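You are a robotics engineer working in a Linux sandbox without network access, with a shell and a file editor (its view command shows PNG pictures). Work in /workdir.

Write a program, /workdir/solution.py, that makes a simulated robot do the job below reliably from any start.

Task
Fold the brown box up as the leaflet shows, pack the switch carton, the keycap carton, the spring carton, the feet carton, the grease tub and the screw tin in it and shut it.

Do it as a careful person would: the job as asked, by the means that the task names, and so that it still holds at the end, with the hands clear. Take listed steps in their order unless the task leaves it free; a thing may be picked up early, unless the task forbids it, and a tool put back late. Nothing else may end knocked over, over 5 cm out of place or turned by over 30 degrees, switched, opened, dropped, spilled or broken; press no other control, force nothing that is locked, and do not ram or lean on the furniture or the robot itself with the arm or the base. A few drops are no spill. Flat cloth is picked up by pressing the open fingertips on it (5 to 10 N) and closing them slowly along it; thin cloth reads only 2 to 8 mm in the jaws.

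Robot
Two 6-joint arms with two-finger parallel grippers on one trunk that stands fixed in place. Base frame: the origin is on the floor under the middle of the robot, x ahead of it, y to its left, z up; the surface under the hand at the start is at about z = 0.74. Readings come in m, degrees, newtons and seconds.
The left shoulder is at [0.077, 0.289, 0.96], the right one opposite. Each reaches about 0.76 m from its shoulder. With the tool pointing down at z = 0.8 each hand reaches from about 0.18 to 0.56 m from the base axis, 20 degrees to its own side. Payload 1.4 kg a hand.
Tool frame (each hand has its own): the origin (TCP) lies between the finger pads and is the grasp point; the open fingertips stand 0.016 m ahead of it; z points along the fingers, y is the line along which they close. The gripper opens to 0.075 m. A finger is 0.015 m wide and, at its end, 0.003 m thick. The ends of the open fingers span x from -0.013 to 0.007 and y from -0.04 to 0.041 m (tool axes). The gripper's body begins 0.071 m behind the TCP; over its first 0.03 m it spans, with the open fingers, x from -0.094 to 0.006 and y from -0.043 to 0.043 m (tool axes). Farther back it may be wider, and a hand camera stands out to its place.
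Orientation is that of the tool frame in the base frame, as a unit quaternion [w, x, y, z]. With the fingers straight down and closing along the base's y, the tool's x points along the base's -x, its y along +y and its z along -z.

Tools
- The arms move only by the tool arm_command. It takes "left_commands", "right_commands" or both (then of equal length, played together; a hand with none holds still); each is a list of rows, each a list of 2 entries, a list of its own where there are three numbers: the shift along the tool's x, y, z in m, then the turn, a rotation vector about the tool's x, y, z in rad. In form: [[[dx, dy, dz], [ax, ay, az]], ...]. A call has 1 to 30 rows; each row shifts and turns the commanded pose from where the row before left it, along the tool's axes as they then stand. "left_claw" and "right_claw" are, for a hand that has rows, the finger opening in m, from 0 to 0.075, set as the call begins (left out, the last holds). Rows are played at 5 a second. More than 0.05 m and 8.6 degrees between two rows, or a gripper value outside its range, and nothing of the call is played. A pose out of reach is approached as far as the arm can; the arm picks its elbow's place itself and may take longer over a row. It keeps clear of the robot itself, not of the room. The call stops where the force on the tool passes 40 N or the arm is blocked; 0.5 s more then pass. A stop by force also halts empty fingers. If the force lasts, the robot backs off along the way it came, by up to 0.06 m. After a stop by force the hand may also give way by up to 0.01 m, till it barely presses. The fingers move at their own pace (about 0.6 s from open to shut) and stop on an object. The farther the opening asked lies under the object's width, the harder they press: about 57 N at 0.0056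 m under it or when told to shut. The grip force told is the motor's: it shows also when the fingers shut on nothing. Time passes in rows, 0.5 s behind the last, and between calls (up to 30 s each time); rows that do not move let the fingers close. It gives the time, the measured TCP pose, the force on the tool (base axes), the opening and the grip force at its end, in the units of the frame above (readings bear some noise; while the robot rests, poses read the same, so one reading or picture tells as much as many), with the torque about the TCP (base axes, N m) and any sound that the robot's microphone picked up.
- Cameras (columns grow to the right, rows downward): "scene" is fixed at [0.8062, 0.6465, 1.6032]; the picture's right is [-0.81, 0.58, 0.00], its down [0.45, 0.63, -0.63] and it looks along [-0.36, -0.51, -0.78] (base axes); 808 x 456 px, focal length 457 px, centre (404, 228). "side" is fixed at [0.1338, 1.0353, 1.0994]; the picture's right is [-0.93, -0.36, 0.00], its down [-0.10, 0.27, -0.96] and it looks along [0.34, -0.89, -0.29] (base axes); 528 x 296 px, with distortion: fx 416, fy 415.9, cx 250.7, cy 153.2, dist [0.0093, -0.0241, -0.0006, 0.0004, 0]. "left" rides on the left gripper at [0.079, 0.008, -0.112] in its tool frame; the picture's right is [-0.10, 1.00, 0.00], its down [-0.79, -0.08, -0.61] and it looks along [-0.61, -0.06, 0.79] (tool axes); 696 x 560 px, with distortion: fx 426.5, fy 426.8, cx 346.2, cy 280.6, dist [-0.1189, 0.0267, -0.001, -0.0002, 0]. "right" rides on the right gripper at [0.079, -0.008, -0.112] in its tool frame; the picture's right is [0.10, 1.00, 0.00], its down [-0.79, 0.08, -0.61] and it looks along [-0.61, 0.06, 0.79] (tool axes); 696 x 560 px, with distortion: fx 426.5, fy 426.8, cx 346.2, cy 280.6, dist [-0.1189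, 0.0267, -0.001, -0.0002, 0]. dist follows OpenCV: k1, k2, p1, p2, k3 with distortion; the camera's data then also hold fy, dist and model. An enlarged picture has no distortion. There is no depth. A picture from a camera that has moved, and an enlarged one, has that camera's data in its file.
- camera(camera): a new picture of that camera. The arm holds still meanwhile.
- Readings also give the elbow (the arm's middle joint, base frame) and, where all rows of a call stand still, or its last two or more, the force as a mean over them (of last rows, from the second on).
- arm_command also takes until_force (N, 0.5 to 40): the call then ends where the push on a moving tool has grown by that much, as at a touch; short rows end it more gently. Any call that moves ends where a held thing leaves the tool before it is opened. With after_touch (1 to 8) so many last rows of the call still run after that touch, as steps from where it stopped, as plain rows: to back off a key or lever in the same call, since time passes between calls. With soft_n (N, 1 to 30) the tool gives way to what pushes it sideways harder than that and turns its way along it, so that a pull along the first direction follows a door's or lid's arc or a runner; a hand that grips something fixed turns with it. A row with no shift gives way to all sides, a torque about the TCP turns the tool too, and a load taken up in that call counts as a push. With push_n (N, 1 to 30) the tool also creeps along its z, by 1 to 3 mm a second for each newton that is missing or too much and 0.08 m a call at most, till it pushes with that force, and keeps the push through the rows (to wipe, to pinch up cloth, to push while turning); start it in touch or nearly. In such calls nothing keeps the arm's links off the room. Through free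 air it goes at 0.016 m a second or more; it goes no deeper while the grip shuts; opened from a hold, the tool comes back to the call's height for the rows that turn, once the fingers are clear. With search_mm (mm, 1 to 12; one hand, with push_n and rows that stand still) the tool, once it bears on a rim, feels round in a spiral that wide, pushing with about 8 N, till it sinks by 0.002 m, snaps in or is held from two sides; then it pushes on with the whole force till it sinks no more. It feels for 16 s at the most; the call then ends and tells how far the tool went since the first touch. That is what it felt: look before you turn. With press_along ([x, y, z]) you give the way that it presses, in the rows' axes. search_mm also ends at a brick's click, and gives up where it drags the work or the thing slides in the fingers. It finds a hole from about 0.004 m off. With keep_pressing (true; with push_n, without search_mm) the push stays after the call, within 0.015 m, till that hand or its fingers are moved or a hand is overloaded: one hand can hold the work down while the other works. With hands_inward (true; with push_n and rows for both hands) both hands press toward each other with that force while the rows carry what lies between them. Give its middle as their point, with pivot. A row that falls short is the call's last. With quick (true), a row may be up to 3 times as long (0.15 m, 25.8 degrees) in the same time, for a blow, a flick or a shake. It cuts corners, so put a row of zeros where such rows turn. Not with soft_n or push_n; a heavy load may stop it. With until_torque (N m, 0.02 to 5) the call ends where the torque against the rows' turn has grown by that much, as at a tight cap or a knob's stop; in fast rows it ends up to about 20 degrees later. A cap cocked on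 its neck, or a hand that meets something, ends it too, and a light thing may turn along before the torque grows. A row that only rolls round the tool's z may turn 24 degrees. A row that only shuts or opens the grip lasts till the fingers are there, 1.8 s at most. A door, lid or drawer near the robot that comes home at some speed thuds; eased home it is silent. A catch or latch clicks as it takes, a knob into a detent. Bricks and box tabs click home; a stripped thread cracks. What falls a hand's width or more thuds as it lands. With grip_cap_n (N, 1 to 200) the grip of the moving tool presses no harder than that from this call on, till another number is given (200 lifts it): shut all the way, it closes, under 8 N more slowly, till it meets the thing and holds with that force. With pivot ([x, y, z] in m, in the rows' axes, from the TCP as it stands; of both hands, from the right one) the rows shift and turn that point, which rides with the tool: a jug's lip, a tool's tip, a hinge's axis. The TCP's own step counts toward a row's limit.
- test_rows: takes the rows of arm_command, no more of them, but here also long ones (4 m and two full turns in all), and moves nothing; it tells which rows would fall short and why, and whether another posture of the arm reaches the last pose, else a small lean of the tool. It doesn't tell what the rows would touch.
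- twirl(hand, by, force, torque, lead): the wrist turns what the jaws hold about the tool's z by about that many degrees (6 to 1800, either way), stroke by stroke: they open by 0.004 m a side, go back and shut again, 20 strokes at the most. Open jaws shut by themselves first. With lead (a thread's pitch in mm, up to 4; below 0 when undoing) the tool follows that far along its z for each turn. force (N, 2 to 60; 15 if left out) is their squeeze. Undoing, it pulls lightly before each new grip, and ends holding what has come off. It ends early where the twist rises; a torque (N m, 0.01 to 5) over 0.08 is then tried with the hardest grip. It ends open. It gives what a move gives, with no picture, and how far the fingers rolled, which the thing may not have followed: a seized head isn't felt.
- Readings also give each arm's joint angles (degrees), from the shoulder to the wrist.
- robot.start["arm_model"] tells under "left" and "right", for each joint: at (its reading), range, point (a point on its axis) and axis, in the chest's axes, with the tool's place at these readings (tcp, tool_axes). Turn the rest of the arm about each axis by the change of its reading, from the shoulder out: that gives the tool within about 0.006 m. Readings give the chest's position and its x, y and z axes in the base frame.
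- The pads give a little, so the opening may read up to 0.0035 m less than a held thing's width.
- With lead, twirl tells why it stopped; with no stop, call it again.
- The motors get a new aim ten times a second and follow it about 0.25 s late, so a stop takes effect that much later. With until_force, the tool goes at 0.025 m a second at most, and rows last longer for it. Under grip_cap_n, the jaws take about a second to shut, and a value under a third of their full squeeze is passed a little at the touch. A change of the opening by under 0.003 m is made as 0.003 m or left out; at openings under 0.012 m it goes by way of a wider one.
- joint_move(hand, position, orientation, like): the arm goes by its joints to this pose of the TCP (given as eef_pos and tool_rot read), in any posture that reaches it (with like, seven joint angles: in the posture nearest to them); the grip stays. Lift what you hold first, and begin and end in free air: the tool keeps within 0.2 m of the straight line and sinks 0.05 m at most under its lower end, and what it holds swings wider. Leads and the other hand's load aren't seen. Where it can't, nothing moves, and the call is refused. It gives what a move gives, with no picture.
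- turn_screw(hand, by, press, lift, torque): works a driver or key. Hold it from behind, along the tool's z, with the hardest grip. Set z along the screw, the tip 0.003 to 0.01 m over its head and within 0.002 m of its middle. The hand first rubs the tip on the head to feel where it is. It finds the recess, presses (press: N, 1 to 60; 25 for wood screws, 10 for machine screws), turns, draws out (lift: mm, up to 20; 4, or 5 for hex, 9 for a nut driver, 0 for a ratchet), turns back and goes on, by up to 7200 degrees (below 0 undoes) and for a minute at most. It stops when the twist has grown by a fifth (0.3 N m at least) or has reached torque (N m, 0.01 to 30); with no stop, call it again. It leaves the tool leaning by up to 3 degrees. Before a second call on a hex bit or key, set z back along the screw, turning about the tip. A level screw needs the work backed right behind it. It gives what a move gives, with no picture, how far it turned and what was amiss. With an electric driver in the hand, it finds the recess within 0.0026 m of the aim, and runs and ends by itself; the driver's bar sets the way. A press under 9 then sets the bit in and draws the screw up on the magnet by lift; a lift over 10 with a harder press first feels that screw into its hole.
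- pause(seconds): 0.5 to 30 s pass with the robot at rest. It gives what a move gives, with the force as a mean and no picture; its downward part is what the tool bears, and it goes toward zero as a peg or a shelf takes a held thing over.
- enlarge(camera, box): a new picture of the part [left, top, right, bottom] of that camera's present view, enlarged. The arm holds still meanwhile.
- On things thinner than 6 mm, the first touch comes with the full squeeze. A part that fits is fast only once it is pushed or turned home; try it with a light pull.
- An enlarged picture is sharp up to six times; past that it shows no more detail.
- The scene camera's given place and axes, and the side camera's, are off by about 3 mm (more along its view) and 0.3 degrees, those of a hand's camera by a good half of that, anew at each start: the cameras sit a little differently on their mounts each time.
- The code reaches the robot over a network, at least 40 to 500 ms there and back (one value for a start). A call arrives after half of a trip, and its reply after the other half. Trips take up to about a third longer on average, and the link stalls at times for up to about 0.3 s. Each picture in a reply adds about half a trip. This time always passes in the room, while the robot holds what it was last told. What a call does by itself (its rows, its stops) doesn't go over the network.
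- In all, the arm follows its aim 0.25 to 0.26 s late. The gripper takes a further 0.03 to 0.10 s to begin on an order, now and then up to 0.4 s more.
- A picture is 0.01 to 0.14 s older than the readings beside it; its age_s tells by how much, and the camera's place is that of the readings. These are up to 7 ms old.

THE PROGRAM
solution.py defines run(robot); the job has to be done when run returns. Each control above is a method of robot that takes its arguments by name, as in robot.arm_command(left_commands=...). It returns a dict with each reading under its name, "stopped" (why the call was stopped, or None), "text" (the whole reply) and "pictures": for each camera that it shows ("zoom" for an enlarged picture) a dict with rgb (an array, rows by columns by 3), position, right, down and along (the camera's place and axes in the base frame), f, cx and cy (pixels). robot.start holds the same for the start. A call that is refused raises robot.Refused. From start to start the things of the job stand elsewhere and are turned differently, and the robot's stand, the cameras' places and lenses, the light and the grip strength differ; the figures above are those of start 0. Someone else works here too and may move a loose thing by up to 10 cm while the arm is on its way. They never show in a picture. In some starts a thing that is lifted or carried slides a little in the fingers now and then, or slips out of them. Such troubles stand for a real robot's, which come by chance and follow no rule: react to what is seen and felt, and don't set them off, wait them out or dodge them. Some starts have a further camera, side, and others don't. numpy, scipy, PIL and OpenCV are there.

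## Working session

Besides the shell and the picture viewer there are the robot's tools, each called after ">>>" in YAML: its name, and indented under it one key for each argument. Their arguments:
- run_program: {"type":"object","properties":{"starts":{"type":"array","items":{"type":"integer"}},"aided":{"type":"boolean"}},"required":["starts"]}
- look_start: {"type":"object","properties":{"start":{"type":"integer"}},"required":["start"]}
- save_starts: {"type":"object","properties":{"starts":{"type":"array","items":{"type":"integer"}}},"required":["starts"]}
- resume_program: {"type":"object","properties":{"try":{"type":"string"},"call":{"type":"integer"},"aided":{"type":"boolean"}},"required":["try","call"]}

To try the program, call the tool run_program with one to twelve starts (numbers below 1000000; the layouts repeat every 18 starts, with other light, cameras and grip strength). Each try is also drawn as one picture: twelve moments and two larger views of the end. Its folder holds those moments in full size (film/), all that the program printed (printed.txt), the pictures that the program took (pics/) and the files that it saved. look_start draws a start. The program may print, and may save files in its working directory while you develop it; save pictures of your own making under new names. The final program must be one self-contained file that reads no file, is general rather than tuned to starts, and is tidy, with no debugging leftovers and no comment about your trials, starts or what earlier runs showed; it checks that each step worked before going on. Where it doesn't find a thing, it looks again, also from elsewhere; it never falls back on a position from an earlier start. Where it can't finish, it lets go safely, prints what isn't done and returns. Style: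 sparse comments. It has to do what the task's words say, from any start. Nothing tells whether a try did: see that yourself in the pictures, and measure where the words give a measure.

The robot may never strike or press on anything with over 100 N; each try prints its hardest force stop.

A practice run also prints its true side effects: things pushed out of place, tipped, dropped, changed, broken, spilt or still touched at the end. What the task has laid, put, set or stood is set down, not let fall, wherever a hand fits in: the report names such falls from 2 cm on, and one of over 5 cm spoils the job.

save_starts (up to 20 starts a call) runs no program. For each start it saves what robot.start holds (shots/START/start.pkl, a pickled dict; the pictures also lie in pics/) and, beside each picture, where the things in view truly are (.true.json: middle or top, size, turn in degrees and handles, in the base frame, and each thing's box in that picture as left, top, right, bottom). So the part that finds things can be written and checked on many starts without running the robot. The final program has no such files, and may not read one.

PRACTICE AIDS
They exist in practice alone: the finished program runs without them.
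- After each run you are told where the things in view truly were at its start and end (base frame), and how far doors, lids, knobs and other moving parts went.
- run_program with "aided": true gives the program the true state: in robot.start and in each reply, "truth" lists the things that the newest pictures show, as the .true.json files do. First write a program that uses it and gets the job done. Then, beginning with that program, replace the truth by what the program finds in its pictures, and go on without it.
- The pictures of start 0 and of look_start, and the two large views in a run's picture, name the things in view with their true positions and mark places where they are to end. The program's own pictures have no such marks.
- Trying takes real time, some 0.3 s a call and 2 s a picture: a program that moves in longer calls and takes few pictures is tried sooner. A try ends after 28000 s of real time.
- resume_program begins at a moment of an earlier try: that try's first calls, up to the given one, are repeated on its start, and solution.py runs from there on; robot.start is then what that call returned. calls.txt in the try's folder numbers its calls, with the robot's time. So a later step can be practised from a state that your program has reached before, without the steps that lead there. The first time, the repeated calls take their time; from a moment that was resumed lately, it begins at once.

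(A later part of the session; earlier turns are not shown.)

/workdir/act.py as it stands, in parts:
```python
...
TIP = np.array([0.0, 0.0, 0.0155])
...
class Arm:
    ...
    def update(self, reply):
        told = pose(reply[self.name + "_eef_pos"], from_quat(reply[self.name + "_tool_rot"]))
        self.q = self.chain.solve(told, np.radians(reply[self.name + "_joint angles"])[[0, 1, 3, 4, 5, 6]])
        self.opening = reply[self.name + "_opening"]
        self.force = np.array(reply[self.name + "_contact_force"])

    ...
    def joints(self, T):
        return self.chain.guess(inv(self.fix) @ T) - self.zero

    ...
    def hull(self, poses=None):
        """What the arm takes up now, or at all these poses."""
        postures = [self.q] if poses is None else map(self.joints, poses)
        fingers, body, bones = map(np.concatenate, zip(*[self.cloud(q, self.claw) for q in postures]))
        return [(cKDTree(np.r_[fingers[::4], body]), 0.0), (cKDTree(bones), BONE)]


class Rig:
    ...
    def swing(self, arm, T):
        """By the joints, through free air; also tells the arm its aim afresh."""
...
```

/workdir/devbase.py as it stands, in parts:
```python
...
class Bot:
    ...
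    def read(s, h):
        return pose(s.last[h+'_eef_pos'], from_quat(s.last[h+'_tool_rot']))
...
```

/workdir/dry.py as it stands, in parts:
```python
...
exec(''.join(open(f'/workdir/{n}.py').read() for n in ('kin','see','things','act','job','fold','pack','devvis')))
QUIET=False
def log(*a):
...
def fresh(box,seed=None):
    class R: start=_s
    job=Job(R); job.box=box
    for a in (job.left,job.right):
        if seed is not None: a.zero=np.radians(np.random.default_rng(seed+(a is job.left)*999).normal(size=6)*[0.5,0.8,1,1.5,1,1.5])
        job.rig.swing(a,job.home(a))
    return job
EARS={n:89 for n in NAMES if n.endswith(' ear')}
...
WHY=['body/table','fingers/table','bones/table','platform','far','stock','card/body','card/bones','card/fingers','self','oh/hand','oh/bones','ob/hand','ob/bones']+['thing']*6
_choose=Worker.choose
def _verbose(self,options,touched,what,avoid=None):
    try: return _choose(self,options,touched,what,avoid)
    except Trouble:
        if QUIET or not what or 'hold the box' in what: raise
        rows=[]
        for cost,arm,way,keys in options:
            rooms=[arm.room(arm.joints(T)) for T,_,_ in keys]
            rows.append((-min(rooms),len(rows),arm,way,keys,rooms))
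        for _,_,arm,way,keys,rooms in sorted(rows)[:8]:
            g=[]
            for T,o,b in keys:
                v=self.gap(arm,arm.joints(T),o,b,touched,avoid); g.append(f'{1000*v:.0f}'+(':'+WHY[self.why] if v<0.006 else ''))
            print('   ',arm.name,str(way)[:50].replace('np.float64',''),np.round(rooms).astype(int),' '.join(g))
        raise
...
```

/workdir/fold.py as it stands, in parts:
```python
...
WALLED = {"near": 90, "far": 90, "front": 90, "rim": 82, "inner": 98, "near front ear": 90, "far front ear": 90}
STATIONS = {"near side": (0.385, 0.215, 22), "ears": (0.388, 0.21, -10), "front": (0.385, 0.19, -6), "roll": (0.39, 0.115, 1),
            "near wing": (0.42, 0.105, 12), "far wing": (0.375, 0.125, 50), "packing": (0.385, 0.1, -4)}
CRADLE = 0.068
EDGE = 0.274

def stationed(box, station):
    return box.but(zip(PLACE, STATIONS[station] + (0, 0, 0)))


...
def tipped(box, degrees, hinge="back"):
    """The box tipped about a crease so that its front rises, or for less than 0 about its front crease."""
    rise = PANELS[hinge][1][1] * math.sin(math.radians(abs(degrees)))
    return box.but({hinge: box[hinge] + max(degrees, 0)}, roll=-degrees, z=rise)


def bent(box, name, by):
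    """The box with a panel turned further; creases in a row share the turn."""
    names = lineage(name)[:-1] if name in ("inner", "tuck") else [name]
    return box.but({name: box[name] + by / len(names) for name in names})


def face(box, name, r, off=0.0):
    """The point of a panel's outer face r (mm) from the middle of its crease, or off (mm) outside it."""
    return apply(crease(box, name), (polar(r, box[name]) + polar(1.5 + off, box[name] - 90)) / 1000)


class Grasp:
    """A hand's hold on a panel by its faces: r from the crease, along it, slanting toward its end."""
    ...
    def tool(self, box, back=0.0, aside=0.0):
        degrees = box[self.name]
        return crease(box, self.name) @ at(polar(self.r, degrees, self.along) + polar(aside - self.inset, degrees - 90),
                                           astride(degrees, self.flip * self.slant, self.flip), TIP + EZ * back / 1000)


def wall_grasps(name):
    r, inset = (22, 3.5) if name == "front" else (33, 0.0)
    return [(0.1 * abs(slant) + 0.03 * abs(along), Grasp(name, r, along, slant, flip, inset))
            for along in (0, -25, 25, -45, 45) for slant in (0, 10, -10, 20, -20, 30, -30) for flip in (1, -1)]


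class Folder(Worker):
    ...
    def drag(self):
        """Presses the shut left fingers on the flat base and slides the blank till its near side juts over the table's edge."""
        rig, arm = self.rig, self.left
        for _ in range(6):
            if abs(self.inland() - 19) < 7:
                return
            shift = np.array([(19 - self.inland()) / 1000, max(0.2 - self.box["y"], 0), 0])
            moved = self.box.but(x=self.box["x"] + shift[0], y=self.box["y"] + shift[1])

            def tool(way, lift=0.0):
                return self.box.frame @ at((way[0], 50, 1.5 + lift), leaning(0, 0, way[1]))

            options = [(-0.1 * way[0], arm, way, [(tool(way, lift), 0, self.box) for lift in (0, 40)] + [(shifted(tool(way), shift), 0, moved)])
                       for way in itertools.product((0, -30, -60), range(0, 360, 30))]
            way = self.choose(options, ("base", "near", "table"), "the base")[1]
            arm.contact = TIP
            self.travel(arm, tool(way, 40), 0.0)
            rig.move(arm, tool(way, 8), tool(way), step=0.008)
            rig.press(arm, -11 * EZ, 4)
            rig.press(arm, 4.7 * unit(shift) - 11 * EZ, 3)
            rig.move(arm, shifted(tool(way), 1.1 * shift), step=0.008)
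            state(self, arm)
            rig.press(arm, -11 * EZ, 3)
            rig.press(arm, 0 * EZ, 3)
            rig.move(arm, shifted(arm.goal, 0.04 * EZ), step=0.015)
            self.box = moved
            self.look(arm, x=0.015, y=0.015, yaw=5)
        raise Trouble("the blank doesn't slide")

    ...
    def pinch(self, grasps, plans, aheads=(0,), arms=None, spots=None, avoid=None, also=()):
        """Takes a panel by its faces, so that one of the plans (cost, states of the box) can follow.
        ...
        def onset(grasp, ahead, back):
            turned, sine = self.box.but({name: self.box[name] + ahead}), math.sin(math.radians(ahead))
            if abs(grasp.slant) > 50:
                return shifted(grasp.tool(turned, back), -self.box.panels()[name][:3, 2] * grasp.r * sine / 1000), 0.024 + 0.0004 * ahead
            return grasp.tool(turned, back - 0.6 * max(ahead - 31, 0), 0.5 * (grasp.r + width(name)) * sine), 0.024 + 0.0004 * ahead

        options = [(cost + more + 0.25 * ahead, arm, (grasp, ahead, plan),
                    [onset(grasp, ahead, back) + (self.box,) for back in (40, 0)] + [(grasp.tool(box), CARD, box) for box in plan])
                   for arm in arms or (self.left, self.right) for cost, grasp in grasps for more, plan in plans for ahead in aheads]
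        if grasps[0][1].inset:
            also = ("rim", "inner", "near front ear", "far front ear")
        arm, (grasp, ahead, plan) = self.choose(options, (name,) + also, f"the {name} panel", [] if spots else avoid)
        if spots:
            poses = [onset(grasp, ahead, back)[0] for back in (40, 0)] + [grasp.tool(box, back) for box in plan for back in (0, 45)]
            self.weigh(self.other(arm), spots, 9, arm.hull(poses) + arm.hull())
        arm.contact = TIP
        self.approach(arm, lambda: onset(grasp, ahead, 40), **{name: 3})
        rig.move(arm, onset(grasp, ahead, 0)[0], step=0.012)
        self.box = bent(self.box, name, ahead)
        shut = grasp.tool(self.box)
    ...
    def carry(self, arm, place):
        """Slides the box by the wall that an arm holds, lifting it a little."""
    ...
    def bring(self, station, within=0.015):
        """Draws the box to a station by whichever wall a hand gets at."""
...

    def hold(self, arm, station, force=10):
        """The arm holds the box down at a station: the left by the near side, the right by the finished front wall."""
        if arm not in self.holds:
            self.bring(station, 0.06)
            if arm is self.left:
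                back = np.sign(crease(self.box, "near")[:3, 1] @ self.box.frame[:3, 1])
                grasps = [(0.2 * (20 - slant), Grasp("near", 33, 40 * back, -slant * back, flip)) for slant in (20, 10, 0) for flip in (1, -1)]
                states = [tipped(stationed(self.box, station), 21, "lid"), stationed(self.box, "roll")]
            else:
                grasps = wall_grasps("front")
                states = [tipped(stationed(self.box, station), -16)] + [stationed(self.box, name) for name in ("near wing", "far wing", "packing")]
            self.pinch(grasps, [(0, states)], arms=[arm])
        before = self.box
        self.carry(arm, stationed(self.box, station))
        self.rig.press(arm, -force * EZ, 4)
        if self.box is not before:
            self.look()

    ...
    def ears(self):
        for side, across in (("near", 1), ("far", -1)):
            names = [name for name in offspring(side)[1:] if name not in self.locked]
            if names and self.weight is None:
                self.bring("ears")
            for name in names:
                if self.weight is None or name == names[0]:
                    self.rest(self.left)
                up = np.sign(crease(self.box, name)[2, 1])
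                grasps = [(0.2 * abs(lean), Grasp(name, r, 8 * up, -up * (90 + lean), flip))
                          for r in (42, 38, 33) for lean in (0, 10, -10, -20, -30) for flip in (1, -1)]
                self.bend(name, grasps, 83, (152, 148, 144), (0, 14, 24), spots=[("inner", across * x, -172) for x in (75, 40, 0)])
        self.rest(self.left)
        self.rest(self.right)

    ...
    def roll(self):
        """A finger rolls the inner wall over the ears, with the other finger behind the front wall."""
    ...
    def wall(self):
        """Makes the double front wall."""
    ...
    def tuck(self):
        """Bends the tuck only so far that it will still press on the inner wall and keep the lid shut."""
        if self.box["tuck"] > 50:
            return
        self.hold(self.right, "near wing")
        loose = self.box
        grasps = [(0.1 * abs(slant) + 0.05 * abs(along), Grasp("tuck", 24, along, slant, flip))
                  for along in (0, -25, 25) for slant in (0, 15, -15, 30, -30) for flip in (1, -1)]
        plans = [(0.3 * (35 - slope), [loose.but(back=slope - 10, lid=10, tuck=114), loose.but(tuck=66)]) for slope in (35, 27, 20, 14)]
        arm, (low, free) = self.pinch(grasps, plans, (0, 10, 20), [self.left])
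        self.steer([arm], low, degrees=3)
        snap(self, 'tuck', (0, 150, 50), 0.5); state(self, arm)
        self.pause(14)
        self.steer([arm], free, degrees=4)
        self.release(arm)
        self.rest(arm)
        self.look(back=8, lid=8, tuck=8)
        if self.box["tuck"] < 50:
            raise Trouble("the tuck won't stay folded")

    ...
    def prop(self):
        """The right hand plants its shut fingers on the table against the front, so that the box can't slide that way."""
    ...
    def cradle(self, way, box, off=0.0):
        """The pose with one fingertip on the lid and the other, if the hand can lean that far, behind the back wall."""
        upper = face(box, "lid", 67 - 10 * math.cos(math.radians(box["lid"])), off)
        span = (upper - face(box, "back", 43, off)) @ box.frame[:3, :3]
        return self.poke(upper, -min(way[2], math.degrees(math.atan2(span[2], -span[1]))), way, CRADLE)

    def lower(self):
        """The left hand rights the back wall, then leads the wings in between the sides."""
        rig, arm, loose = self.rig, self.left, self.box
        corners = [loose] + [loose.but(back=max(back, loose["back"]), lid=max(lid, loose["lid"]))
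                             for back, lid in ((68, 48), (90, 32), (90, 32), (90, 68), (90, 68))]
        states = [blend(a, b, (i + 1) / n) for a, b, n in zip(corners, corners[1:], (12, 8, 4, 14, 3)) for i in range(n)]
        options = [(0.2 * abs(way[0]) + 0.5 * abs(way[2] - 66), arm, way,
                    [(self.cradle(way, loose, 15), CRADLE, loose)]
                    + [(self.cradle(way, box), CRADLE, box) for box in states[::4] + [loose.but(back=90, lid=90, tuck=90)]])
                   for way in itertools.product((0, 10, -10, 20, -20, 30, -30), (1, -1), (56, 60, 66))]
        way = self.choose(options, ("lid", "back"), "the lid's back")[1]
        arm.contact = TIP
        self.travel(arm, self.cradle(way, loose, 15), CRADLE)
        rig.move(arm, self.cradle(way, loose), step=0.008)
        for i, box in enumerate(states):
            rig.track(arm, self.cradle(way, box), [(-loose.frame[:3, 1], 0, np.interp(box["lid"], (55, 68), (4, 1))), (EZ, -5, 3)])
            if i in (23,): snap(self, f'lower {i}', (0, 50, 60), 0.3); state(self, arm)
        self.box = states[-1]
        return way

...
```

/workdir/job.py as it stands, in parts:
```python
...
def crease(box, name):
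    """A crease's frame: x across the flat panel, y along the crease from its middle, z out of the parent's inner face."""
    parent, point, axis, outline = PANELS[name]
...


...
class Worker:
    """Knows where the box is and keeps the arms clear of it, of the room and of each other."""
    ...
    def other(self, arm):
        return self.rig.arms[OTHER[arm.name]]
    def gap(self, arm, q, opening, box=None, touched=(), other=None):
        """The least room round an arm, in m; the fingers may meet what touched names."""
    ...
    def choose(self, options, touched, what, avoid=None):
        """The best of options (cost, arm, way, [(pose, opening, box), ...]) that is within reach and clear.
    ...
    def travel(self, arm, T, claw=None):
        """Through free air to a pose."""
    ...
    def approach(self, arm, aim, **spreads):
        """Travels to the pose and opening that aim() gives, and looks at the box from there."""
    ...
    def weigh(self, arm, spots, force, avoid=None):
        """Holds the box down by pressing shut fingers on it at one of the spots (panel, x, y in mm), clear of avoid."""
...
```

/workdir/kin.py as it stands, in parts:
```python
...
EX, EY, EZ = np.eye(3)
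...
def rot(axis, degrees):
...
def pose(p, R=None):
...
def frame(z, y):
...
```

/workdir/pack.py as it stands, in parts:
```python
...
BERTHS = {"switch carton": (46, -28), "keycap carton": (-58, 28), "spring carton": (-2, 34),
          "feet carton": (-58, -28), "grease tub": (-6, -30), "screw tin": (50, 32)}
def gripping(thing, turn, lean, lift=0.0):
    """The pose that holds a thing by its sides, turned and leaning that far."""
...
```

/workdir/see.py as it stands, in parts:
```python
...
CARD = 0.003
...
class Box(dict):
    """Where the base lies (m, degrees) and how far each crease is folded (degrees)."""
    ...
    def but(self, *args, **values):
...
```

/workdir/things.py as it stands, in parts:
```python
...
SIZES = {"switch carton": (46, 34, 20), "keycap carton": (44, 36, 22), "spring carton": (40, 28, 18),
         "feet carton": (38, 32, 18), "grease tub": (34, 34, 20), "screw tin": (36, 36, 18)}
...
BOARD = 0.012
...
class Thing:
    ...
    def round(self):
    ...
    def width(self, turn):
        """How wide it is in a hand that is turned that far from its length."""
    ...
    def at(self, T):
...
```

```bash
cd /workdir && V=1 python3 t36.py 3 0 | grep -v "route" | tail -14 | cut -c1-200; V=1 python3 t36.py 3 5 | grep -v "route" | tail -11 | cut -c1-200 | head -5
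```

```text
choose the far back ear panel left ((42, (-8.0), (80.0) 8.5 of 93
choose the near panel left ((33, (-40.0), (10.0 -5.5 of 5
choose the inner panel right ((30, 20, 30, -1), 20, [{'x': 0.38525956 1.6 of 224
    right (-15, -20, 1) [44 45 41 38 28] 21 24 6 6:oh/hand -26:ob/hand
    right (0, -20, 1) [47 43 39 36 27] 21 24 20 17 -22:ob/hand
    right (15, -20, 1) [48 42 37 35 25] 21 24 24 22 -13:ob/hand
    right (30, -20, 1) [46 40 36 33 22] 21 24 24 22 -8:oh/hand
    right (-15, -10, 1) [46 40 36 33 22] 22 24 19 18 -10:ob/hand
    right (0, -10, 1) [44 38 34 31 20] 22 24 24 22 -5:oh/hand
    right (15, -10, 1) [42 36 32 29 17] 22 24 24 22 -4:oh/hand
    right (-15, 0, 1) [40 34 29 26 14] 23 24 24 22 -1:oh/hand
Trouble making the front wall: no hand gets at the inner wall.
TROUBLE making the front wall no hand gets at the inner wall
0 TROUBLE 3 no hand gets at the inner wall ['inner wall'] {'x': 0.39, 'y': 0.114, 'yaw': -0.431, 'front': 54.781, 'lid': 5.0, 'near': 83.981, 'far': 86.336}
    right (-15, -20, 1) [43 45 40 38 28] 18 27 3:oh/hand 3:oh/hand -29:ob/bones
    right (0, -20, 1) [46 43 39 36 26] 18 27 17 14 -25:ob/hand
    right (15, -20, 1) [48 41 37 34 24] 18 27 26 22 -16:ob/hand
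    right (30, -20, 1) [46 39 35 32 22] 18 27 26 22 -9:oh/hand
    right (-15, -10, 1) [46 39 35 32 22] 18 26 16 15 -13:ob/hand
```

```bash
cd /workdir && cat > t37.py <<'E'
import dry
from dry import *
dry.QUIET=True
base=Box(near=86,far=88).but(EARS)
for stf,str_ in [((0.385,0.19,-6),(0.39,0.115,1)),((0.385,0.19,0),(0.39,0.115,8)),((0.39,0.19,-6),(0.4,0.115,-6))]:
  STATIONS['front'],STATIONS['roll']=stf,str_; print(stf,str_)
  for along,slant in itertools.product((40,55),(10,20,30)):
    job=fresh(stationed(base,'ears')); L=job.left
    back=np.sign(crease(base,"near")[:3,1]@base.frame[:3,1])
    best=None
    for flip in (1,-1):
        g=Grasp('near',33,along*back,-slant*back,flip)
        states=[job.box,stationed(base,'front'),tipped(stationed(base,'front'),14),stationed(base,'roll')]
        rooms=[round(L.room(L.joints(g.tool(b)))) for b in states]+[round(L.room(L.joints(g.tool(job.box,40))))]
        if best is None or min(rooms)>min(best[1]): best=(g,rooms,[round(1000*job.gap(L,L.joints(g.tool(b)),CARD,b,('near',),[])) for b in states])
    g=best[0]; job.box=stationed(base,'roll').but(front=52)
    if best[1][3]>1:
        job.rig.swing(L,g.tool(job.box)); L.claw=0.002
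        def ch(self,options,touched,what,avoid=None):
            out=[]
            for cost,arm,way,keys in options:
                room=min(arm.room(arm.joints(T)) for T,_,_ in keys)
                if room>3: out.append((round(1000*min(self.gap(arm,arm.joints(T),o,b,touched) for T,o,b in keys)),round(room),way))
            print('  ',along,slant,g.flip,best[1],best[2],sorted(out,key=lambda o:-o[0]-min(o[1],10))[:2]); raise NoWay
        Worker.choose=ch
        try: job.roll()
        except NoWay: pass
    else: print('  ',along,slant,best[1])
E
python3 t37.py
```

```text
(0.385, 0.19, -6) (0.39, 0.115, 1)
   40 10 -1 [29, 29, 28, 38, 27] [26, 26, 26, 26] [(0, 10, (0, 0, 1)), (0, 14, (-15, 0, 1))]
   40 20 -1 [20, 28, 18, 32, 16] [21, 21, 21, 21] [(16, 14, (-15, 0, 1)), (15, 10, (0, 0, 1))]
   40 30 1 [42, 35, 43, 21, 44] [-1, -1, -1, -1] [(19, 10, (0, 0, 1)), (19, 14, (-15, 0, 1))]
   55 10 -1 [25, 28, 23, 36, 23] [11, 11, 11, 11] [(14, 10, (0, 0, 1)), (14, 14, (-15, 0, 1))]
   55 20 1 [39, 33, 40, 19, 43] [-1, -1, -1, -1] [(19, 10, (0, 0, 1)), (19, 14, (-15, 0, 1))]
   55 30 1 [45, 37, 46, 24, 42] [-1, -1, -1, -1] [(19, 10, (0, 0, 1)), (19, 14, (-15, 0, 1))]
(0.385, 0.19, 0) (0.39, 0.115, 8)
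   40 10 -1 [29, 29, 26, 39, 27] [26, 26, 26, 26] [(0, 11, (-15, 0, 1)), (-3, 18, (0, -10, 1))]
   40 20 -1 [20, 26, 26, 32, 16] [21, 21, 21, 21] [(16, 11, (-15, 0, 1)), (11, 21, (30, -20, 1))]
   40 30 1 [42, 29, 35, 8, 44] [-1, -1, -1, -1] [(19, 11, (-15, 0, 1)), (17, 18, (0, -10, 1))]
   55 10 -1 [25, 28, 26, 37, 23] [11, 11, 11, 11] [(14, 11, (-15, 0, 1)), (12, 10, (30, -10, 1))]
   55 20 -1 [16, 26, 24, 29, 12] [7, 7, 7, 7] [(19, 11, (-15, 0, 1)), (17, 18, (0, -10, 1))]
   55 30 1 [45, 30, 38, 13, 42] [-1, -1, -1, -1] [(19, 11, (-15, 0, 1)), (17, 18, (0, -10, 1))]
(0.39, 0.19, -6) (0.4, 0.115, -6)
   40 10 -1 [29, 30, 28, 39, 27] [26, 26, 26, 26] [(0, 11, (0, 0, 1)), (0, 14, (-15, 0, 1))]
   40 20 1 [37, 32, 38, 27, 41] [0, 0, 0, 0] [(19, 11, (0, 0, 1)), (18, 14, (-15, 0, 1))]
   40 30 1 [42, 36, 44, 33, 44] [-1, -1, -1, -1] [(19, 11, (0, 0, 1)), (19, 14, (-15, 0, 1))]
   55 10 1 [34, 31, 36, 24, 38] [-1, -1, -1, -1] [(16, 23, (15, -20, 1)), (16, 21, (30, -20, 1))]
   55 20 1 [39, 34, 41, 31, 43] [-1, -1, -1, -1] [(19, 11, (0, 0, 1)), (19, 14, (-15, 0, 1))]
   55 30 1 [45, 38, 47, 34, 42] [-1, -1, -1, -1] [(19, 11, (0, 0, 1)), (19, 14, (-15, 0, 1))]
```

```bash
cd /workdir && python3 - <<'E'
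s=open('fold.py').read()
a=s.index('    def hold(self, arm'); b=s.index('        before = self.box\n        self.carry(arm, stationed')
s=s[:a]+'''    def hold(self, arm, station, force=10):
        """The arm holds the box down at a station: the left by the near side, the right by the finished front wall."""
        if arm not in self.holds:
            self.bring(station, 0.06)
            placed = stationed(self.box, station)
            if arm is self.right:
                grasps = wall_grasps("front")
                states = [tipped(placed, -16)] + [stationed(self.box, name) for name in ("near wing", "far wing", "packing")]
            else:
                best, states = (0, [tipped(placed, 21, "lid")]) if station == "ears" else (20, [tipped(placed, 14), stationed(placed, "roll")])
                grasps = [(0.6 * abs(slant - best), Grasp("near", 33, -42, slant, flip)) for slant in (20, 15, 10, 0) for flip in (1, -1)]
            self.pinch(grasps, [(0, states)], arms=[arm])
'''+s[b:]
open('fold.py','w').write(s)
s=open('dry.py').read()
s=s.replace("if QUIET or not what or 'hold the box' in what: raise","if QUIET or not what: raise").replace("sorted(rows)[:8]","sorted(rows)[:ROWS]").replace("QUIET=False","QUIET=False; ROWS=4")
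open('dry.py','w').write(s)
E
V=1 python3 t36.py 2 6 | grep -v "route" | tail -12 | cut -c1-200;  V=1 python3 t36.py 6 11 | grep -v "route" | tail -9 | cut -c1-200
```

```text
choose the far panel left ((33, 0, 0, -1), 40, [{'x': 0.3840387384 12.2 of 115
choose the near front ear panel left ((42, (-8.0), (90.0) -0.8 of 135
choose a place to hold the box down right (('inner', 75, -172), 25, (113), -4.0 of 362
choose the near back ear panel left ((42, (8.0), (-90.0) -4.3 of 135
choose the far front ear panel left ((42, (8.0), (-70.0) 8.1 of 90
    right (('inner', -40, -172), 35, np.int64(68), np.int64( [47 48] -47:oh/bones -17:oh/bones
    right (('inner', -40, -172), 45, np.int64(38), np.int64( [47 47] -5:platform -6:oh/hand
    right (('inner', -40, -172), 45, np.int64(38), np.int64( [47 48] -23:stock -13:oh/hand
    right (('inner', 0, -172), 45, np.int64(38), np.int64(20 [47 47] -25:oh/bones -21:oh/bones
Trouble folding the ears in: no hand gets at a place to hold the box down.
TROUBLE folding the ears in no hand gets at a place to hold the box down
6 TROUBLE 2 no hand gets at a place to hold the box down ['ace to hold th'] {'x': 0.381, 'y': 0.215, 'yaw': -9.537, 'lid': 5.0, 'near': 84.914, 'far': 88.616, 'far front ear': -13.0, 'far back ear': -
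choose the near wing panel left ((36, (-62.0), (75.0 11.4 of 60
choose the far wing panel left ((36, (62.0), (-75.0 -2.2 of 120
    left ((24, -25, -30, 1), 0, [{'x': 0.42177906366208845, [45 46 25 21] 55 22 2:ob/bones -8:ob/bones
    left ((24, -25, -30, 1), 10, [{'x': 0.42177906366208845 [42 45 25 21] 54 20 2:ob/bones -8:ob/bones
    left ((24, -25, -30, 1), 20, [{'x': 0.42177906366208845 [38 43 25 21] 53 19 2:ob/bones -8:ob/bones
    left ((24, -25, -30, 1), 0, [{'x': 0.42177906366208845, [45 46 32 21] 55 22 16 -8:ob/bones
Trouble folding the tuck: no hand gets at the tuck panel.
TROUBLE folding the tuck no hand gets at the tuck panel
11 TROUBLE 6 no hand gets at the tuck panel ['tuck panel'] {'x': 0.422, 'y': 0.111, 'yaw': 14.638, 'back': 34.953, 'lid': 36.126}
```

```bash
cd /workdir && python3 - <<'E'
s=open('fold.py').read()
a=s.index('        arm, (grasp, ahead, plan) = self.choose(options, (name,) + also'); b=s.index('        arm.contact = TIP\n        self.approach(arm, lambda: onset')
s=s[:a]+'''        while True:
            arm, (grasp, ahead, plan) = self.choose(options, (name,) + also, f"the {name} panel", [] if spots else avoid)
            try:
                if spots:
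                    poses = [onset(grasp, ahead, back)[0] for back in (40, 0)] + [grasp.tool(box, back) for box in plan for back in (0, 45)]
                    self.weigh(self.other(arm), spots, 9, arm.hull(poses) + arm.hull())
                break
            except NoWay:
                options = [option for option in options if (option[2][0].slant, option[2][0].flip) != (grasp.slant, grasp.flip)]
'''+s[b:]
s=s.replace('''        plans = [(0.3 * (35 - slope), [loose.but(back=slope - 10, lid=10, tuck=114), loose.but(tuck=66)]) for slope in (35, 27, 20, 14)]
''','''        plans = [(0.3 * (35 - slope + less), [loose.but(back=slope - 10, lid=10, tuck=114), bent(loose, "lid", -less).but(tuck=66)])
                 for slope in (35, 27, 20, 14) for less in (0, 12, 24)]
''')
s=s.replace('for x in (75, 40, 0)])','for x in (75, 40, 0, -40)])')
open('fold.py','w').write(s)
E
cat > dr.sh <<'E'
#!/bin/bash
# usage: dr.sh last first_seed n
cd /workdir; h=$(( $3 / 2 ))
OMP_NUM_THREADS=1 timeout 570 python3 t36.py $1 $(seq $2 $(( $2 + h - 1 ))) > o1.txt 2>&1 &
OMP_NUM_THREADS=1 timeout 570 python3 t36.py $1 $(seq $(( $2 + h )) $(( $2 + $3 - 1 ))) > o2.txt 2>&1; wait
grep -hv "^Trouble\|^The box" o1.txt o2.txt | sed "s/'//g; s/ carton//g" | cut -c1-260
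E
chmod +x dr.sh; ./dr.sh 99 0 14
```

```text
0 TROUBLE 13 no hand gets at the lids back [spring, spring, spring, ace for the sc, "lids back"] {x: 0.38, y: 0.098, yaw: -2.453, back: 23.827, lid: 29.801, tuck: 63.528}
1 TROUBLE 13 no hand gets at the lids back [spring, ace for the sc, "lids back"] {x: 0.373, y: 0.099, yaw: -4.547, back: 26.468, lid: 24.719, tuck: 61.212}
2 TROUBLE 13 no hand gets at the lids back [spring, spring, spring, ace for the sc, "lids back"] {x: 0.383, y: 0.107, yaw: -5.475, back: 23.535, lid: 26.179, tuck: 68.614}
3 ok 68 [spring, ace for the gr, ace for the sc]
4 ok 69 [spring, spring, spring, ace for the sc]
5 TROUBLE 13 no hand gets at the lids back [spring, spring, spring, ace for the sc, ace for the sc, screw tin, "lids back"] {x: 0.39, y: 0.11, yaw: -4.906, back: 22.467, lid: 21.167, tuck: 63.092}
6 TROUBLE 13 no hand gets at the lids back [ace to hold th, spring, spring, spring, ace for the sc, "lids back"] {x: 0.387, y: 0.108, yaw: -1.967, back: 25.974, lid: 24.009, tuck: 62.594}
7 TROUBLE 13 no hand gets at the lids back [spring, ace for the sc, "lids back"] {x: 0.391, y: 0.098, yaw: -4.982, back: 22.619, lid: 25.115, tuck: 62.471}
8 TROUBLE 13 no hand gets at the lids back [spring, spring, spring, screw tin, "lids back"] {x: 0.376, y: 0.104, yaw: -2.428, back: 23.359, lid: 22.956, tuck: 67.183}
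9 ok 68 [spring, spring, spring, spring, spring, spring, spring, screw tin]
10 ok 77 [far panel, far panel, spring, spring, spring, ace for the sc]
11 ok 66 [spring, ace for the sc]
12 ok 63 [spring, spring, spring, ace for the sc]
13 TROUBLE 12 no hand gets at the screw tin [spring, ace for the fe, ace for the fe, ace for the gr, ace for the sc, ace for the sc, ace for the sc, ace for the sc, ace for the sc] {x: 0.386, y: 0.107, yaw: -2.29, back: 31.483, lid: 29.164, tuck: 63.88}
```

```bash
cd /workdir && cat > t38.py <<'E'
import dry
from dry import *
W=dict(WALLED); W.update(EARS); W.update({'near wing':88,'far wing':88})
dry.QUIET=True
def ch(self,options,touched,what,avoid=None):
    if 'lid' not in what: return dry._choose(self,options,touched,what,avoid)
    out=[]
    for cost,arm,way,keys in options:
        rooms=[arm.room(arm.joints(T)) for T,_,_ in keys]
        if min(rooms)>-5:
            gs=[]
            for T,o,b in keys: gs.append((self.gap(arm,arm.joints(T),o,b,touched),len(gs),WHY[self.why]))
            g=min(gs); out.append((round(min(rooms)),int(np.argmin(rooms)),round(1000*g[0]),g[1:],way))
    print('  ',sorted(out,key=lambda o:-min(o[0],12)-2*min(o[2],8))[:2]); raise NoWay
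Worker.choose=ch
for st in [(0.385,0.1,-4),(0.40,0.1,-4),(0.385,0.1,10)]:
  for back,lid in ((22,21),(27,26),(33,30)):
    job=fresh(Box(x=st[0],y=st[1],yaw=st[2]).but(W,back=back,lid=lid,tuck=63)); print(st,back,lid,end='')
    job.prop()
    try: job.lower()
    except NoWay: pass
E
python3 t38.py
```

```text
(0.385, 0.1, -4) 22 21Traceback (most recent call last):
  File "/workdir/t38.py", line 19, in <module>
    job.prop()
    ~~~~~~~~^^
  File "<string>", line 1925, in prop
  File "/workdir/t38.py", line 6, in ch
    if 'lid' not in what: return dry._choose(self,options,touched,what,avoid)
                                 ~~~~~~~~~~~^^^^^^^^^^^^^^^^^^^^^^^^^^^^^^^^^
  File "<string>", line 1156, in choose
dry.NoWay: no hand gets at the foot of the box
```

```bash
cd /workdir && sed -i 's/    job.prop()/    job.stock=BOARD+0.002; job.prop()/' t38.py && python3 t38.py
```

```text
(0.385, 0.1, -4) 22 21   [(16, 0, -9, (0, 'fingers/table'), (0, 1, 56)), (31, 0, -10, (0, 'fingers/table'), (-10, 1, 56))]
(0.385, 0.1, -4) 27 26   [(31, 4, 4, (0, 'fingers/table'), (-10, 1, 56)), (30, 2, 3, (0, 'fingers/table'), (-20, 1, 56))]
(0.385, 0.1, -4) 33 30   [(17, 0, 13, (1, 'card/fingers'), (0, 1, 56)), (13, 0, 14, (0, 'fingers/table'), (0, 1, 60))]
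(0.4, 0.1, -4) 22 21   [(14, 0, -9, (0, 'fingers/table'), (0, 1, 56)), (29, 0, -10, (0, 'fingers/table'), (-10, 1, 56))]
(0.4, 0.1, -4) 27 26   [(30, 0, 4, (0, 'fingers/table'), (-10, 1, 56)), (30, 1, 3, (0, 'fingers/table'), (-20, 1, 56))]
(0.4, 0.1, -4) 33 30   [(15, 0, 13, (1, 'card/fingers'), (0, 1, 56)), (31, 0, 17, (0, 'fingers/table'), (-10, 1, 56))]
(0.385, 0.1, 10) 22 21   [(32, 4, -9, (0, 'fingers/table'), (0, 1, 56)), (25, 0, -10, (0, 'fingers/table'), (10, 1, 56))]
(0.385, 0.1, 10) 27 26   [(31, 2, 4, (0, 'fingers/table'), (-10, 1, 56)), (27, 7, 3, (0, 'fingers/table'), (-20, 1, 56))]
(0.385, 0.1, 10) 33 30   [(32, 4, 13, (1, 'card/fingers'), (0, 1, 56)), (28, 4, 14, (0, 'fingers/table'), (0, 1, 60))]
```

```bash
cd /workdir && python3 - <<'E'
s=open('fold.py').read()
s=s.replace("CRADLE = 0.068\n","")
s=s.replace('''def face(box, name, r, off=0.0):''','''def spread(box):
    """How wide the jaws that cradle the lid can be, with the lower finger above the table."""
    return 0.004 * round(np.interp(box["back"] + box["lid"], (35, 75), (8, 17)))


def face(box, name, r, off=0.0):''')
s=s.replace("way, CRADLE)\n\n    def lower","way, spread(box))\n\n    def lower")
s=s.replace("[(self.cradle(way, loose, 15), CRADLE, loose)]","[(self.cradle(way, loose, 15), spread(loose), loose)]")
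s=s.replace("[(self.cradle(way, box), CRADLE, box) for","[(self.cradle(way, box), spread(box), box) for")
s=s.replace("self.travel(arm, self.cradle(way, loose, 15), CRADLE)","self.travel(arm, self.cradle(way, loose, 15), spread(loose))")
s=s.replace("(4, 1))), (EZ, -5, 3)])","(4, 1))), (EZ, -5, 3)], spread(box))")
open('fold.py','w').write(s)
E
grep -n CRADLE *.py | grep -v "solution\|_v" | head; grep -n "^SIZES" -A6 things.py; cat > t39.py <<'E'
import dry
from dry import *
W=dict(WALLED); W.update(EARS); W.update({'near wing':88,'far wing':88})
dry.QUIET=True
job=fresh(stationed(Box(),'packing').but(W,back=30,lid=28,tuck=63)); job.stock=BOARD+0.002; arm=job.right
full={n:Thing(n,pose([BERTHS[n][0]/1000,BERTHS[n][1]/1000,0],np.eye(3))) for n in SIZES}
for n,t in full.items(): t.T[2,3]=(CARD+t.size[2])/2
for i,n in enumerate(SIZES):
    job.packed={k:full[k] for k in list(SIZES)[:i]}; row=[]
    th=full[n]
    for lean in (5,15,25,35,42):
        best=[]
        for turn in (0,90):
          b=(-99,-99,0)
          for yaw in range(0,360,30 if th.round else 90):
            own=th.at(pose(th.T[:3,3],rot(EZ,yaw-turn))); placed=own.at(job.box.frame@own.T)
            Ts=[gripping(placed,turn,lean,l) for l in (0,0.035,0.08)]
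            room=min(arm.room(arm.joints(T)) for T in Ts)
            if room>3:
                g=min(job.gap(arm,arm.joints(T),th.width(turn)+0.009,job.box,('table','base',n)) for T in Ts)
                b=max(b,(round(1000*g),round(room),yaw))
          best.append(b)
          if th.round: break
        row.append(f'{lean}:'+' '.join(f'{b[0]}/{b[1]}@{b[2]}' if b[0]>-99 else '-' for b in best))
    print(n[:6],' | '.join(row))
E
python3 t39.py
```

```text
fold_old.py:7:CRADLE = 0.068
fold_old.py:424:        return self.poke(upper, -min(way[2], math.degrees(math.atan2(span[2], -span[1]))), way, CRADLE)
fold_old.py:432:                    [(self.cradle(way, loose, 15), CRADLE, loose)]
fold_old.py:433:                    + [(self.cradle(way, box), CRADLE, box) for box in states[::4] + [loose.but(back=90, lid=90, tuck=90)]])
fold_old.py:437:        self.travel(arm, self.cradle(way, loose, 15), CRADLE)
5:SIZES = {"switch carton": (46, 34, 20), "keycap carton": (44, 36, 22), "spring carton": (40, 28, 18),
6-         "feet carton": (38, 32, 18), "grease tub": (34, 34, 20), "screw tin": (36, 36, 18)}
7-ROUND = ("grease tub", "screw tin")
8-RING = np.array([rot(EZ, degrees) @ EX for degrees in range(0, 360, 10)])
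9-BOARD = 0.012
10-PITCH = 0.002
11-GROUND = np.stack(np.meshgrid(np.arange(0.25, 0.68, PITCH), np.arange(-0.45, 0.32, PITCH), [TABLE + 0.024], indexing="ij"), -1)[:, :, 0]
switch 5:- - | 15:13/7@90 8/7@90 | 25:10/18@90 6/18@90 | 35:4/25@90 4/25@90 | 42:-1/30@90 -1/30@90
keycap 5:- - | 15:9/9@0 5/9@0 | 25:4/15@0 4/15@0 | 35:-1/31@90 -1/31@90 | 42:-1/35@90 -1/35@90
spring 5:- - | 15:- - | 25:15/6@0 12/6@0 | 35:10/14@0 6/14@0 | 42:8/28@90 3/28@90
feet c 5:7/17@0 4/17@0 | 15:6/23@0 4/23@0 | 25:3/32@90 1/32@90 | 35:0/38@90 0/38@90 | 42:-1/42@90 -1/42@90
grease 5:4/14@150 | 15:4/17@0 | 25:5/14@330 | 35:6/14@330 | 42:4/13@330
screw  5:- | 15:- | 25:7/6@30 | 35:5/19@30 | 42:0/21@90
```

```bash
cd /workdir && sed -i 's/^job=fresh(stationed/STATIONS["packing"]=eval(sys.argv[1]); BERTHS.update(zip(SIZES,eval(sys.argv[2])))\njob=fresh(stationed/' t39.py && python3 t39.py "(0.38,0.1,-4)" "[(50,-14),(-54,42),(0,46),(-54,-14),(-3,-12),(52,44)]" && python3 t39.py "(0.375,0.1,-4)" "[(52,-12),(-52,44),(2,48),(-52,-12),(0,-10),(54,46)]"
```

```text
switch 5:- - | 15:- - | 25:12/13@0 9/13@0 | 35:4/24@90 2/20@0 | 42:-1/28@90 -1/28@90
keycap 5:-1/3@180 -1/3@180 | 15:2/9@90 2/9@90 | 25:4/20@90 2/20@90 | 35:2/29@90 -1/29@90 | 42:0/34@90 -1/34@90
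spring 5:- - | 15:- - | 25:8/11@90 2/11@90 | 35:7/22@90 7/11@0 | 42:4/27@90 2/27@90
feet c 5:11/14@0 8/14@0 | 15:11/20@0 9/20@0 | 25:5/30@90 3/30@90 | 35:3/36@90 1/36@90 | 42:1/40@90 -1/40@90
grease 5:3/9@150 | 15:14/13@0 | 25:14/20@0 | 35:10/25@0 | 42:7/28@0
screw  5:- | 15:- | 25:2/5@60 | 35:5/17@30 | 42:1/20@90
switch 5:- - | 15:- - | 25:14/13@0 10/13@0 | 35:4/24@90 0/20@0 | 42:1/28@90 0/24@0
keycap 5:-1/3@180 -1/3@180 | 15:1/9@90 0/9@90 | 25:5/20@90 3/20@90 | 35:3/29@90 0/29@90 | 42:1/34@90 -1/34@90
spring 5:- - | 15:- - | 25:8/12@90 2/12@90 | 35:8/11@0 8/11@0 | 42:3/15@0 3/15@0
feet c 5:11/14@0 8/14@0 | 15:11/20@0 9/20@0 | 25:7/30@90 5/30@90 | 35:4/36@90 2/36@90 | 42:0/40@90 1/40@90
grease 5:4/9@150 | 15:13/13@0 | 25:15/19@0 | 35:11/25@0 | 42:8/28@0
screw  5:- | 15:- | 25:2/5@60 | 35:4/17@30 | 42:0/20@90
```

```bash
cd /workdir && cat > t40.py <<'E'
import dry
from dry import *
W=dict(WALLED); W.update(EARS); W.update({'near wing':88,'far wing':88})
dry.QUIET=True
STATIONS['packing']=eval(sys.argv[1])
job=fresh(stationed(Box(),'packing').but(W,back=32,lid=30,tuck=63)); job.stock=BOARD+0.002; arm=job.right
tab={}
for x,y in itertools.product(range(-64,65,8),range(-36,53,8)):
  for lean,yaw in itertools.product((5,15,25,35,42),(0,30,60,90)):
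    th=Thing('grease tub',pose([x/1000,y/1000,(CARD+0.02)/2],rot(EZ,yaw))); placed=th.at(job.box.frame@th.T)
    Ts=[gripping(placed,0,lean,l) for l in (0,0.04)]
    room=min(arm.room(arm.joints(T)) for T in Ts)
    if room>3:
        gs=[(job.gap(arm,arm.joints(T),0.044,job.box,('table','base'),[]),job.why) for T in Ts]
        tab[x,y,lean,yaw]=(room,)+min(gs)
pickle.dump(tab,open(sys.argv[2],'wb'))
for lean in (15,25,35):
  print('lean',lean)
  for y in range(52,-37,-8):
    print(f'{y:4d}',' '.join((lambda o: f'{min(1000*o[0],99):3.0f}' if o else '  .')(max([(tab[x,y,lean,w][1],w) for w in (0,90) if (x,y,lean,w) in tab and tab[x,y,lean,w][0]>6],default=None)) for x in range(-64,65,8)))
E
(OMP_NUM_THREADS=1 python3 t40.py "(0.38,0.1,-25)" b2.pkl > o2.txt &); OMP_NUM_THREADS=1 python3 t40.py "(0.38,0.1,-4)" b1.pkl > o1.txt; sleep 5; paste o1.txt o2.txt
```

```text
lean 15	lean 15
  52  -1  -1  -1   .   .   .   .   .   .   .   .   .   .   .   .   .   .	  52   .   .   .   .   .   .   .   .   .   .   .   .   .   .   .   .   .
  44  -1  -0  -1   3   4   .   .   .   .   .   .   .   .   .   .   .   .	  44   .   .   .   .   .   .   .   .   .   .   .   .   .   .   .   .   .
  36   2   2   2   6  10  10  12   .   .   .   .   .   .   .   .   .   .	  36  -1   2   .   .   .   .   .   .   .   .   .   .   .   .   .   .   .
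  28  10  10  10  12  17  17  18  20   .   .   .   .   .   .   .   .   .	  28  -1   4  10  12  17  17  18  20   .   .   .   .   .   .   .   .   .
  20  12  16  16  16  20  20  20  20  20  20   .   .   .   .   .   .   .	  20  -1   4  11  16  20  20  20  20  20  20  20   .   .   .   .   .   .
  12  11  19  20  20  20  20  20  20  20  20  20   .   .   .   .   .   .	  12  16  20  20  20  20  20  20  20  20  20  20  20  20  16  11   .   .
   4  11  19  20  20  20  20  20  20  20  20  20  20   .   .   .   .   .	   4  16  20  20  20  20  20  20  20  20  20  20  20  20  16  11   4  -1
  -4  10  18  20  20  20  20  20  20  20  20  20  20  20  16   .   .   .	  -4  16  20  20  20  20  20  20  20  20  20  20  20  20  20  19   4  -1
 -12  10  16  16  16  20  20  20  20  20  20  20  20  20  16  11   .   .	 -12  16  16  16  16  20  20  20  20  20  20  20  20  20  16  16  12   5
 -20   9  11  11  16  20  20  20  20  20  20  20  20  20  16  11   4   .	 -20  11  11  11  16  20  20  20  20  20  20  20  20  20  16  11  11   5
 -28   5   5  11  16  20  20  20  20  20  20  20  20  20  16  11   5   5	 -28   5   5  11  16  20  20  20  20  20  20  20  20  20  16  11   5   5
 -36  -1   4  11  16  17  17  17  17  17  17  17  17  17  16  11   4  -1	 -36  -1   4  11  16  17  17  17  17  17  17  17  17  17  16  11   4  -1
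lean 25	lean 25
  52  -1   3   5   6   6   6   8  10  13  10   8   6   .   .   .   .   .	  52  -1   3   5   6   6   6   8  10  13  10   8   6   6   6   5   3  -1
  44  -1   3   9  13  13  13  15  17  19  17  15  13  13   .   .   .   .	  44  -1   3   9  13  13  13  15  17  19  17  15  13  13  13   9   3  -1
  36  -1   3   9  13  19  20  20  20  20  20  20  20  19  13   9   .   .	  36  -1   3   9  13  19  20  20  20  20  20  20  20  19  13   9   3  -1
  28  -1   3   9  13  19  20  20  20  20  20  20  20  19  13   9   3   .	  28  -1   3   9  13  19  20  20  20  20  20  20  20  19  13   9   3  -1
  20  -1   3   9  13  19  20  20  20  20  20  20  20  20  19   9   3  -1	  20  -1   3   9  13  19  20  20  20  20  20  20  20  19  13   9   3  -1
  12  -1   3   9  16  19  20  20  20  20  20  20  20  20  19  19  20  -1	  12   6  14  18  18  19  20  20  20  20  20  20  20  19  13   9   3  -1
   4  -1   3   9  15  20  20  20  20  20  20  20  20  20  19  19  20  15	   4   6  14  20  20  20  20  20  20  20  20  20  20  20  19  19  20  15
  -4  -1   3   9  15  20  20  20  20  20  20  20  20  20  19  19  20  15	  -4   3  10  18  20  20  20  20  20  20  20  20  20  20  19  19  20  15
 -12  -1   3   9  13  19  20  20  20  20  20  20  20  19  13  13  13  13	 -12  -0   7  13  13  19  20  20  20  20  20  20  20  19  13  13  13  13
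 -20  -1   3   9  13  19  20  20  20  20  20  20  20  19  13   9   9   9	 -20  -1   4   9  13  19  20  20  20  20  20  20  20  19  13   9   9   9
 -28  -1   3   9  13  14  14  14  14  14  14  14  14  14  13   9   3   3	 -28  -1   3   9  13  14  14  14  14  14  14  14  14  14  13   9   3   3
 -36  -1   3   7   7   7   7   7   7   7   7   7   7   7   7   7   3  -1	 -36  -1   3   7   7   7   7   7   7   7   7   7   7   7   7   7   3  -1
lean 35	lean 35
  52  -1   0   4   7   7   7   7   7   7   7   7   7   7   7   4   1  -1	  52  -1   0   4   7   7   7   7   7   7   7   7   7   7   7   4   1  -1
  44  -1   0   4  10  12  12  12  12  12  12  13  12  12  10   4   1  -1	  44  -1   0   4  10  12  12  12  12  12  12  12  12  12  10   4   1  -1
  36  -1   0   4  10  16  16  16  16  16  16  16  16  16  10   4   1   4	  36  -1   0   4  10  16  16  16  16  16  16  16  16  16  10   4   1  -1
  28  -1   0   4  10  17  20  20  20  20  20  20  20  17  10   4   1   4	  28  -1   0   4  10  17  20  20  20  20  20  20  20  17  10   4   1  -1
  20  -1   0   4  10  17  20  20  20  20  20  20  20  17  10   4   1   4	  20  -1   0   4  10  17  20  20  20  20  20  20  20  17  10   4   1  -1
  12  -1   0   4  10  17  20  20  20  20  20  20  20  17  10   4   1   4	  12  -1   4  10  15  17  20  20  20  20  20  20  20  17  10   4   1   4
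   4  -1   0   4  10  17  20  20  20  20  20  20  20  17  10   4   1   4	   4  -1   1   8  15  20  20  20  20  20  20  20  20  17  10   4   1   4
  -4  -1   0   4  10  17  20  20  20  20  20  20  20  17  10   4   1   4	  -4  -1   0   5  12  18  20  20  20  20  20  20  20  17  10   4   1   4
 -12  -1   0   4  10  17  17  17  17  17  17  17  17  17  10   4   1   4	 -12  -1   0   4  10  17  17  17  17  17  17  17  17  17  10   4   1   4
 -20  -1   0   4  10  10  10  10  10  10  10  10  10  10  10   4   1   4	 -20  -1   0   4  10  10  10  10  10  10  10  10  10  10  10   4   1   4
 -28  -1   0   4   4   4   4   4   4   4   4   4   4   4   4   4   1   1	 -28  -1   0   4   4   4   4   4   4   4   4   4   4   4   4   4   1   1
 -36  -1  -1  -1  -1  -1  -1  -1  -1  -1  -1  -1  -1  -1  -1  -1  -1  -1	 -36  -1  -1  -1  -1  -1  -1  -1  -1  -1  -1  -1  -1  -1  -1  -1  -1  -1
```

```bash
cd /workdir && python3 t39.py "(0.38,0.1,-4)" "[(48,-18),(-47,33),(0,38),(-48,-16),(0,-16),(47,36)]" && python3 t39.py "(0.38,0.1,-10)" "[(49,-20),(-48,32),(0,38),(-49,-17),(0,-16),(47,34)]"
```

```text
switch 5:- - | 15:11/5@90 7/5@90 | 25:10/17@90 7/14@0 | 35:5/24@90 2/24@90 | 42:1/29@90 1/29@90
keycap 5:- - | 15:11/10@90 8/10@90 | 25:10/21@90 6/21@90 | 35:5/29@90 4/29@90 | 42:1/34@90 1/34@90
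spring 5:- - | 15:- - | 25:9/5@0 9/5@0 | 35:5/13@0 6/13@0 | 42:3/17@0 1/17@0
feet c 5:8/12@90 9/12@90 | 15:12/22@90 10/22@90 | 25:10/29@90 8/29@90 | 35:5/36@90 4/36@90 | 42:2/40@90 -1/40@90
grease 5:5/3@0 | 15:10/13@0 | 25:10/20@0 | 35:6/25@0 | 42:3/28@0
screw  5:- | 15:- | 25:2/7@30 | 35:1/7@0 | 42:0/22@90
switch 5:- - | 15:12/5@0 7/5@0 | 25:9/19@90 5/14@0 | 35:4/27@90 3/20@0 | 42:0/32@90 0/32@90
keycap 5:- - | 15:10/9@90 8/9@90 | 25:9/21@90 5/21@90 | 35:4/30@90 3/30@90 | 42:0/34@90 1/34@90
spring 5:- - | 15:- - | 25:2/14@90 -3/14@90 | 35:6/9@0 6/9@0 | 42:3/13@0 1/13@0
feet c 5:8/11@90 9/11@90 | 15:11/22@90 9/22@90 | 25:10/30@90 7/30@90 | 35:5/37@90 4/37@90 | 42:1/41@90 0/41@90
grease 5:5/5@0 | 15:10/13@0 | 25:10/19@0 | 35:6/23@0 | 42:3/26@0
screw  5:- | 15:- | 25:2/7@30 | 35:1/4@0 | 42:0/24@90
```

```bash
cd /workdir && sed -i 's/,0\],np.eye(3))) for n in SIZES}/,0],rot(EZ,90))) for n in SIZES}/' t39.py && python3 t39.py "(0.38,0.1,-6)" "[(47,32),(-47,32),(0,38),(-48,-20),(49,-20),(0,-14)]"
```

```text
switch 5:- - | 15:- - | 25:10/5@90 5/5@90 | 35:5/17@90 3/17@90 | 42:2/23@90 1/23@90
keycap 5:6/4@180 3/4@180 | 15:11/10@90 8/10@90 | 25:10/21@90 6/21@90 | 35:5/29@90 4/29@90 | 42:1/34@90 1/34@90
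spring 5:- - | 15:- - | 25:13/3@0 13/3@0 | 35:9/12@0 7/12@0 | 42:3/29@90 1/16@0
feet c 5:8/12@90 9/12@90 | 15:12/22@90 10/22@90 | 25:10/30@90 8/30@90 | 35:5/37@90 4/37@90 | 42:2/41@90 -1/41@90
grease 5:- | 15:10/6@90 | 25:9/18@90 | 35:4/25@90 | 42:0/30@90
screw  5:2/9@150 | 15:4/15@90 | 25:5/19@0 | 35:5/24@0 | 42:5/27@0
```

```bash
cd /workdir && sed -i 's/,0\],rot(EZ,90))) for n in SIZES}/,0],rot(EZ,eval(sys.argv[3])[list(SIZES).index(n)]))) for n in SIZES}/; s/th.width(turn)+0.009/th.width(turn)+0.008/' t39.py && python3 t39.py "(0.38,0.1,-4)" "[(48,-24),(-56,28),(-3,36),(-56,-24),(-4,-18),(49,32)]" "[90,0,0,0,0,0]" &&  python3 t39.py "(0.38,0.1,-4)" "[(49,-22),(-56,28),(-4,38),(-56,-24),(-4,-18),(47,34)]" "[0,0,90,0,0,0]"
```

```text
switch 5:- - | 15:12/7@90 7/7@90 | 25:10/18@90 5/18@90 | 35:5/25@90 3/25@90 | 42:0/30@90 0/30@90
keycap 5:0/3@180 0/3@180 | 15:10/10@0 6/10@0 | 25:3/23@90 1/16@0 | 35:0/31@90 0/31@90 | 42:-1/36@90 -1/36@90
spring 5:- - | 15:- - | 25:13/6@0 11/6@0 | 35:8/14@0 4/14@0 | 42:5/29@90 1/29@90
feet c 5:8/17@0 5/17@0 | 15:8/22@0 5/22@0 | 25:4/31@90 3/31@90 | 35:2/38@90 -1/38@90 | 42:0/42@90 -1/42@90
grease 5:13/5@0 | 15:13/15@0 | 25:10/21@0 | 35:7/31@90 | 42:4/36@90
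screw  5:- | 15:- | 25:5/3@90 | 35:4/16@90 | 42:0/26@30
switch 5:- - | 15:11/6@90 6/6@90 | 25:9/17@90 4/17@90 | 35:4/25@90 2/25@90 | 42:0/29@90 0/29@90
keycap 5:0/3@180 0/3@180 | 15:10/10@0 6/10@0 | 25:3/23@90 1/16@0 | 35:0/31@90 0/31@90 | 42:-1/36@90 -1/36@90
spring 5:- - | 15:- - | 25:11/6@0 10/6@0 | 35:6/24@90 3/14@0 | 42:5/29@90 0/29@90
feet c 5:8/17@0 5/17@0 | 15:8/22@0 5/22@0 | 25:4/31@90 3/31@90 | 35:2/38@90 -1/38@90 | 42:0/42@90 -1/42@90
grease 5:9/5@0 | 15:9/15@0 | 25:10/21@0 | 35:6/26@0 | 42:4/29@0
screw  5:- | 15:- | 25:10/3@90 | 35:5/16@90 | 42:1/22@90
```

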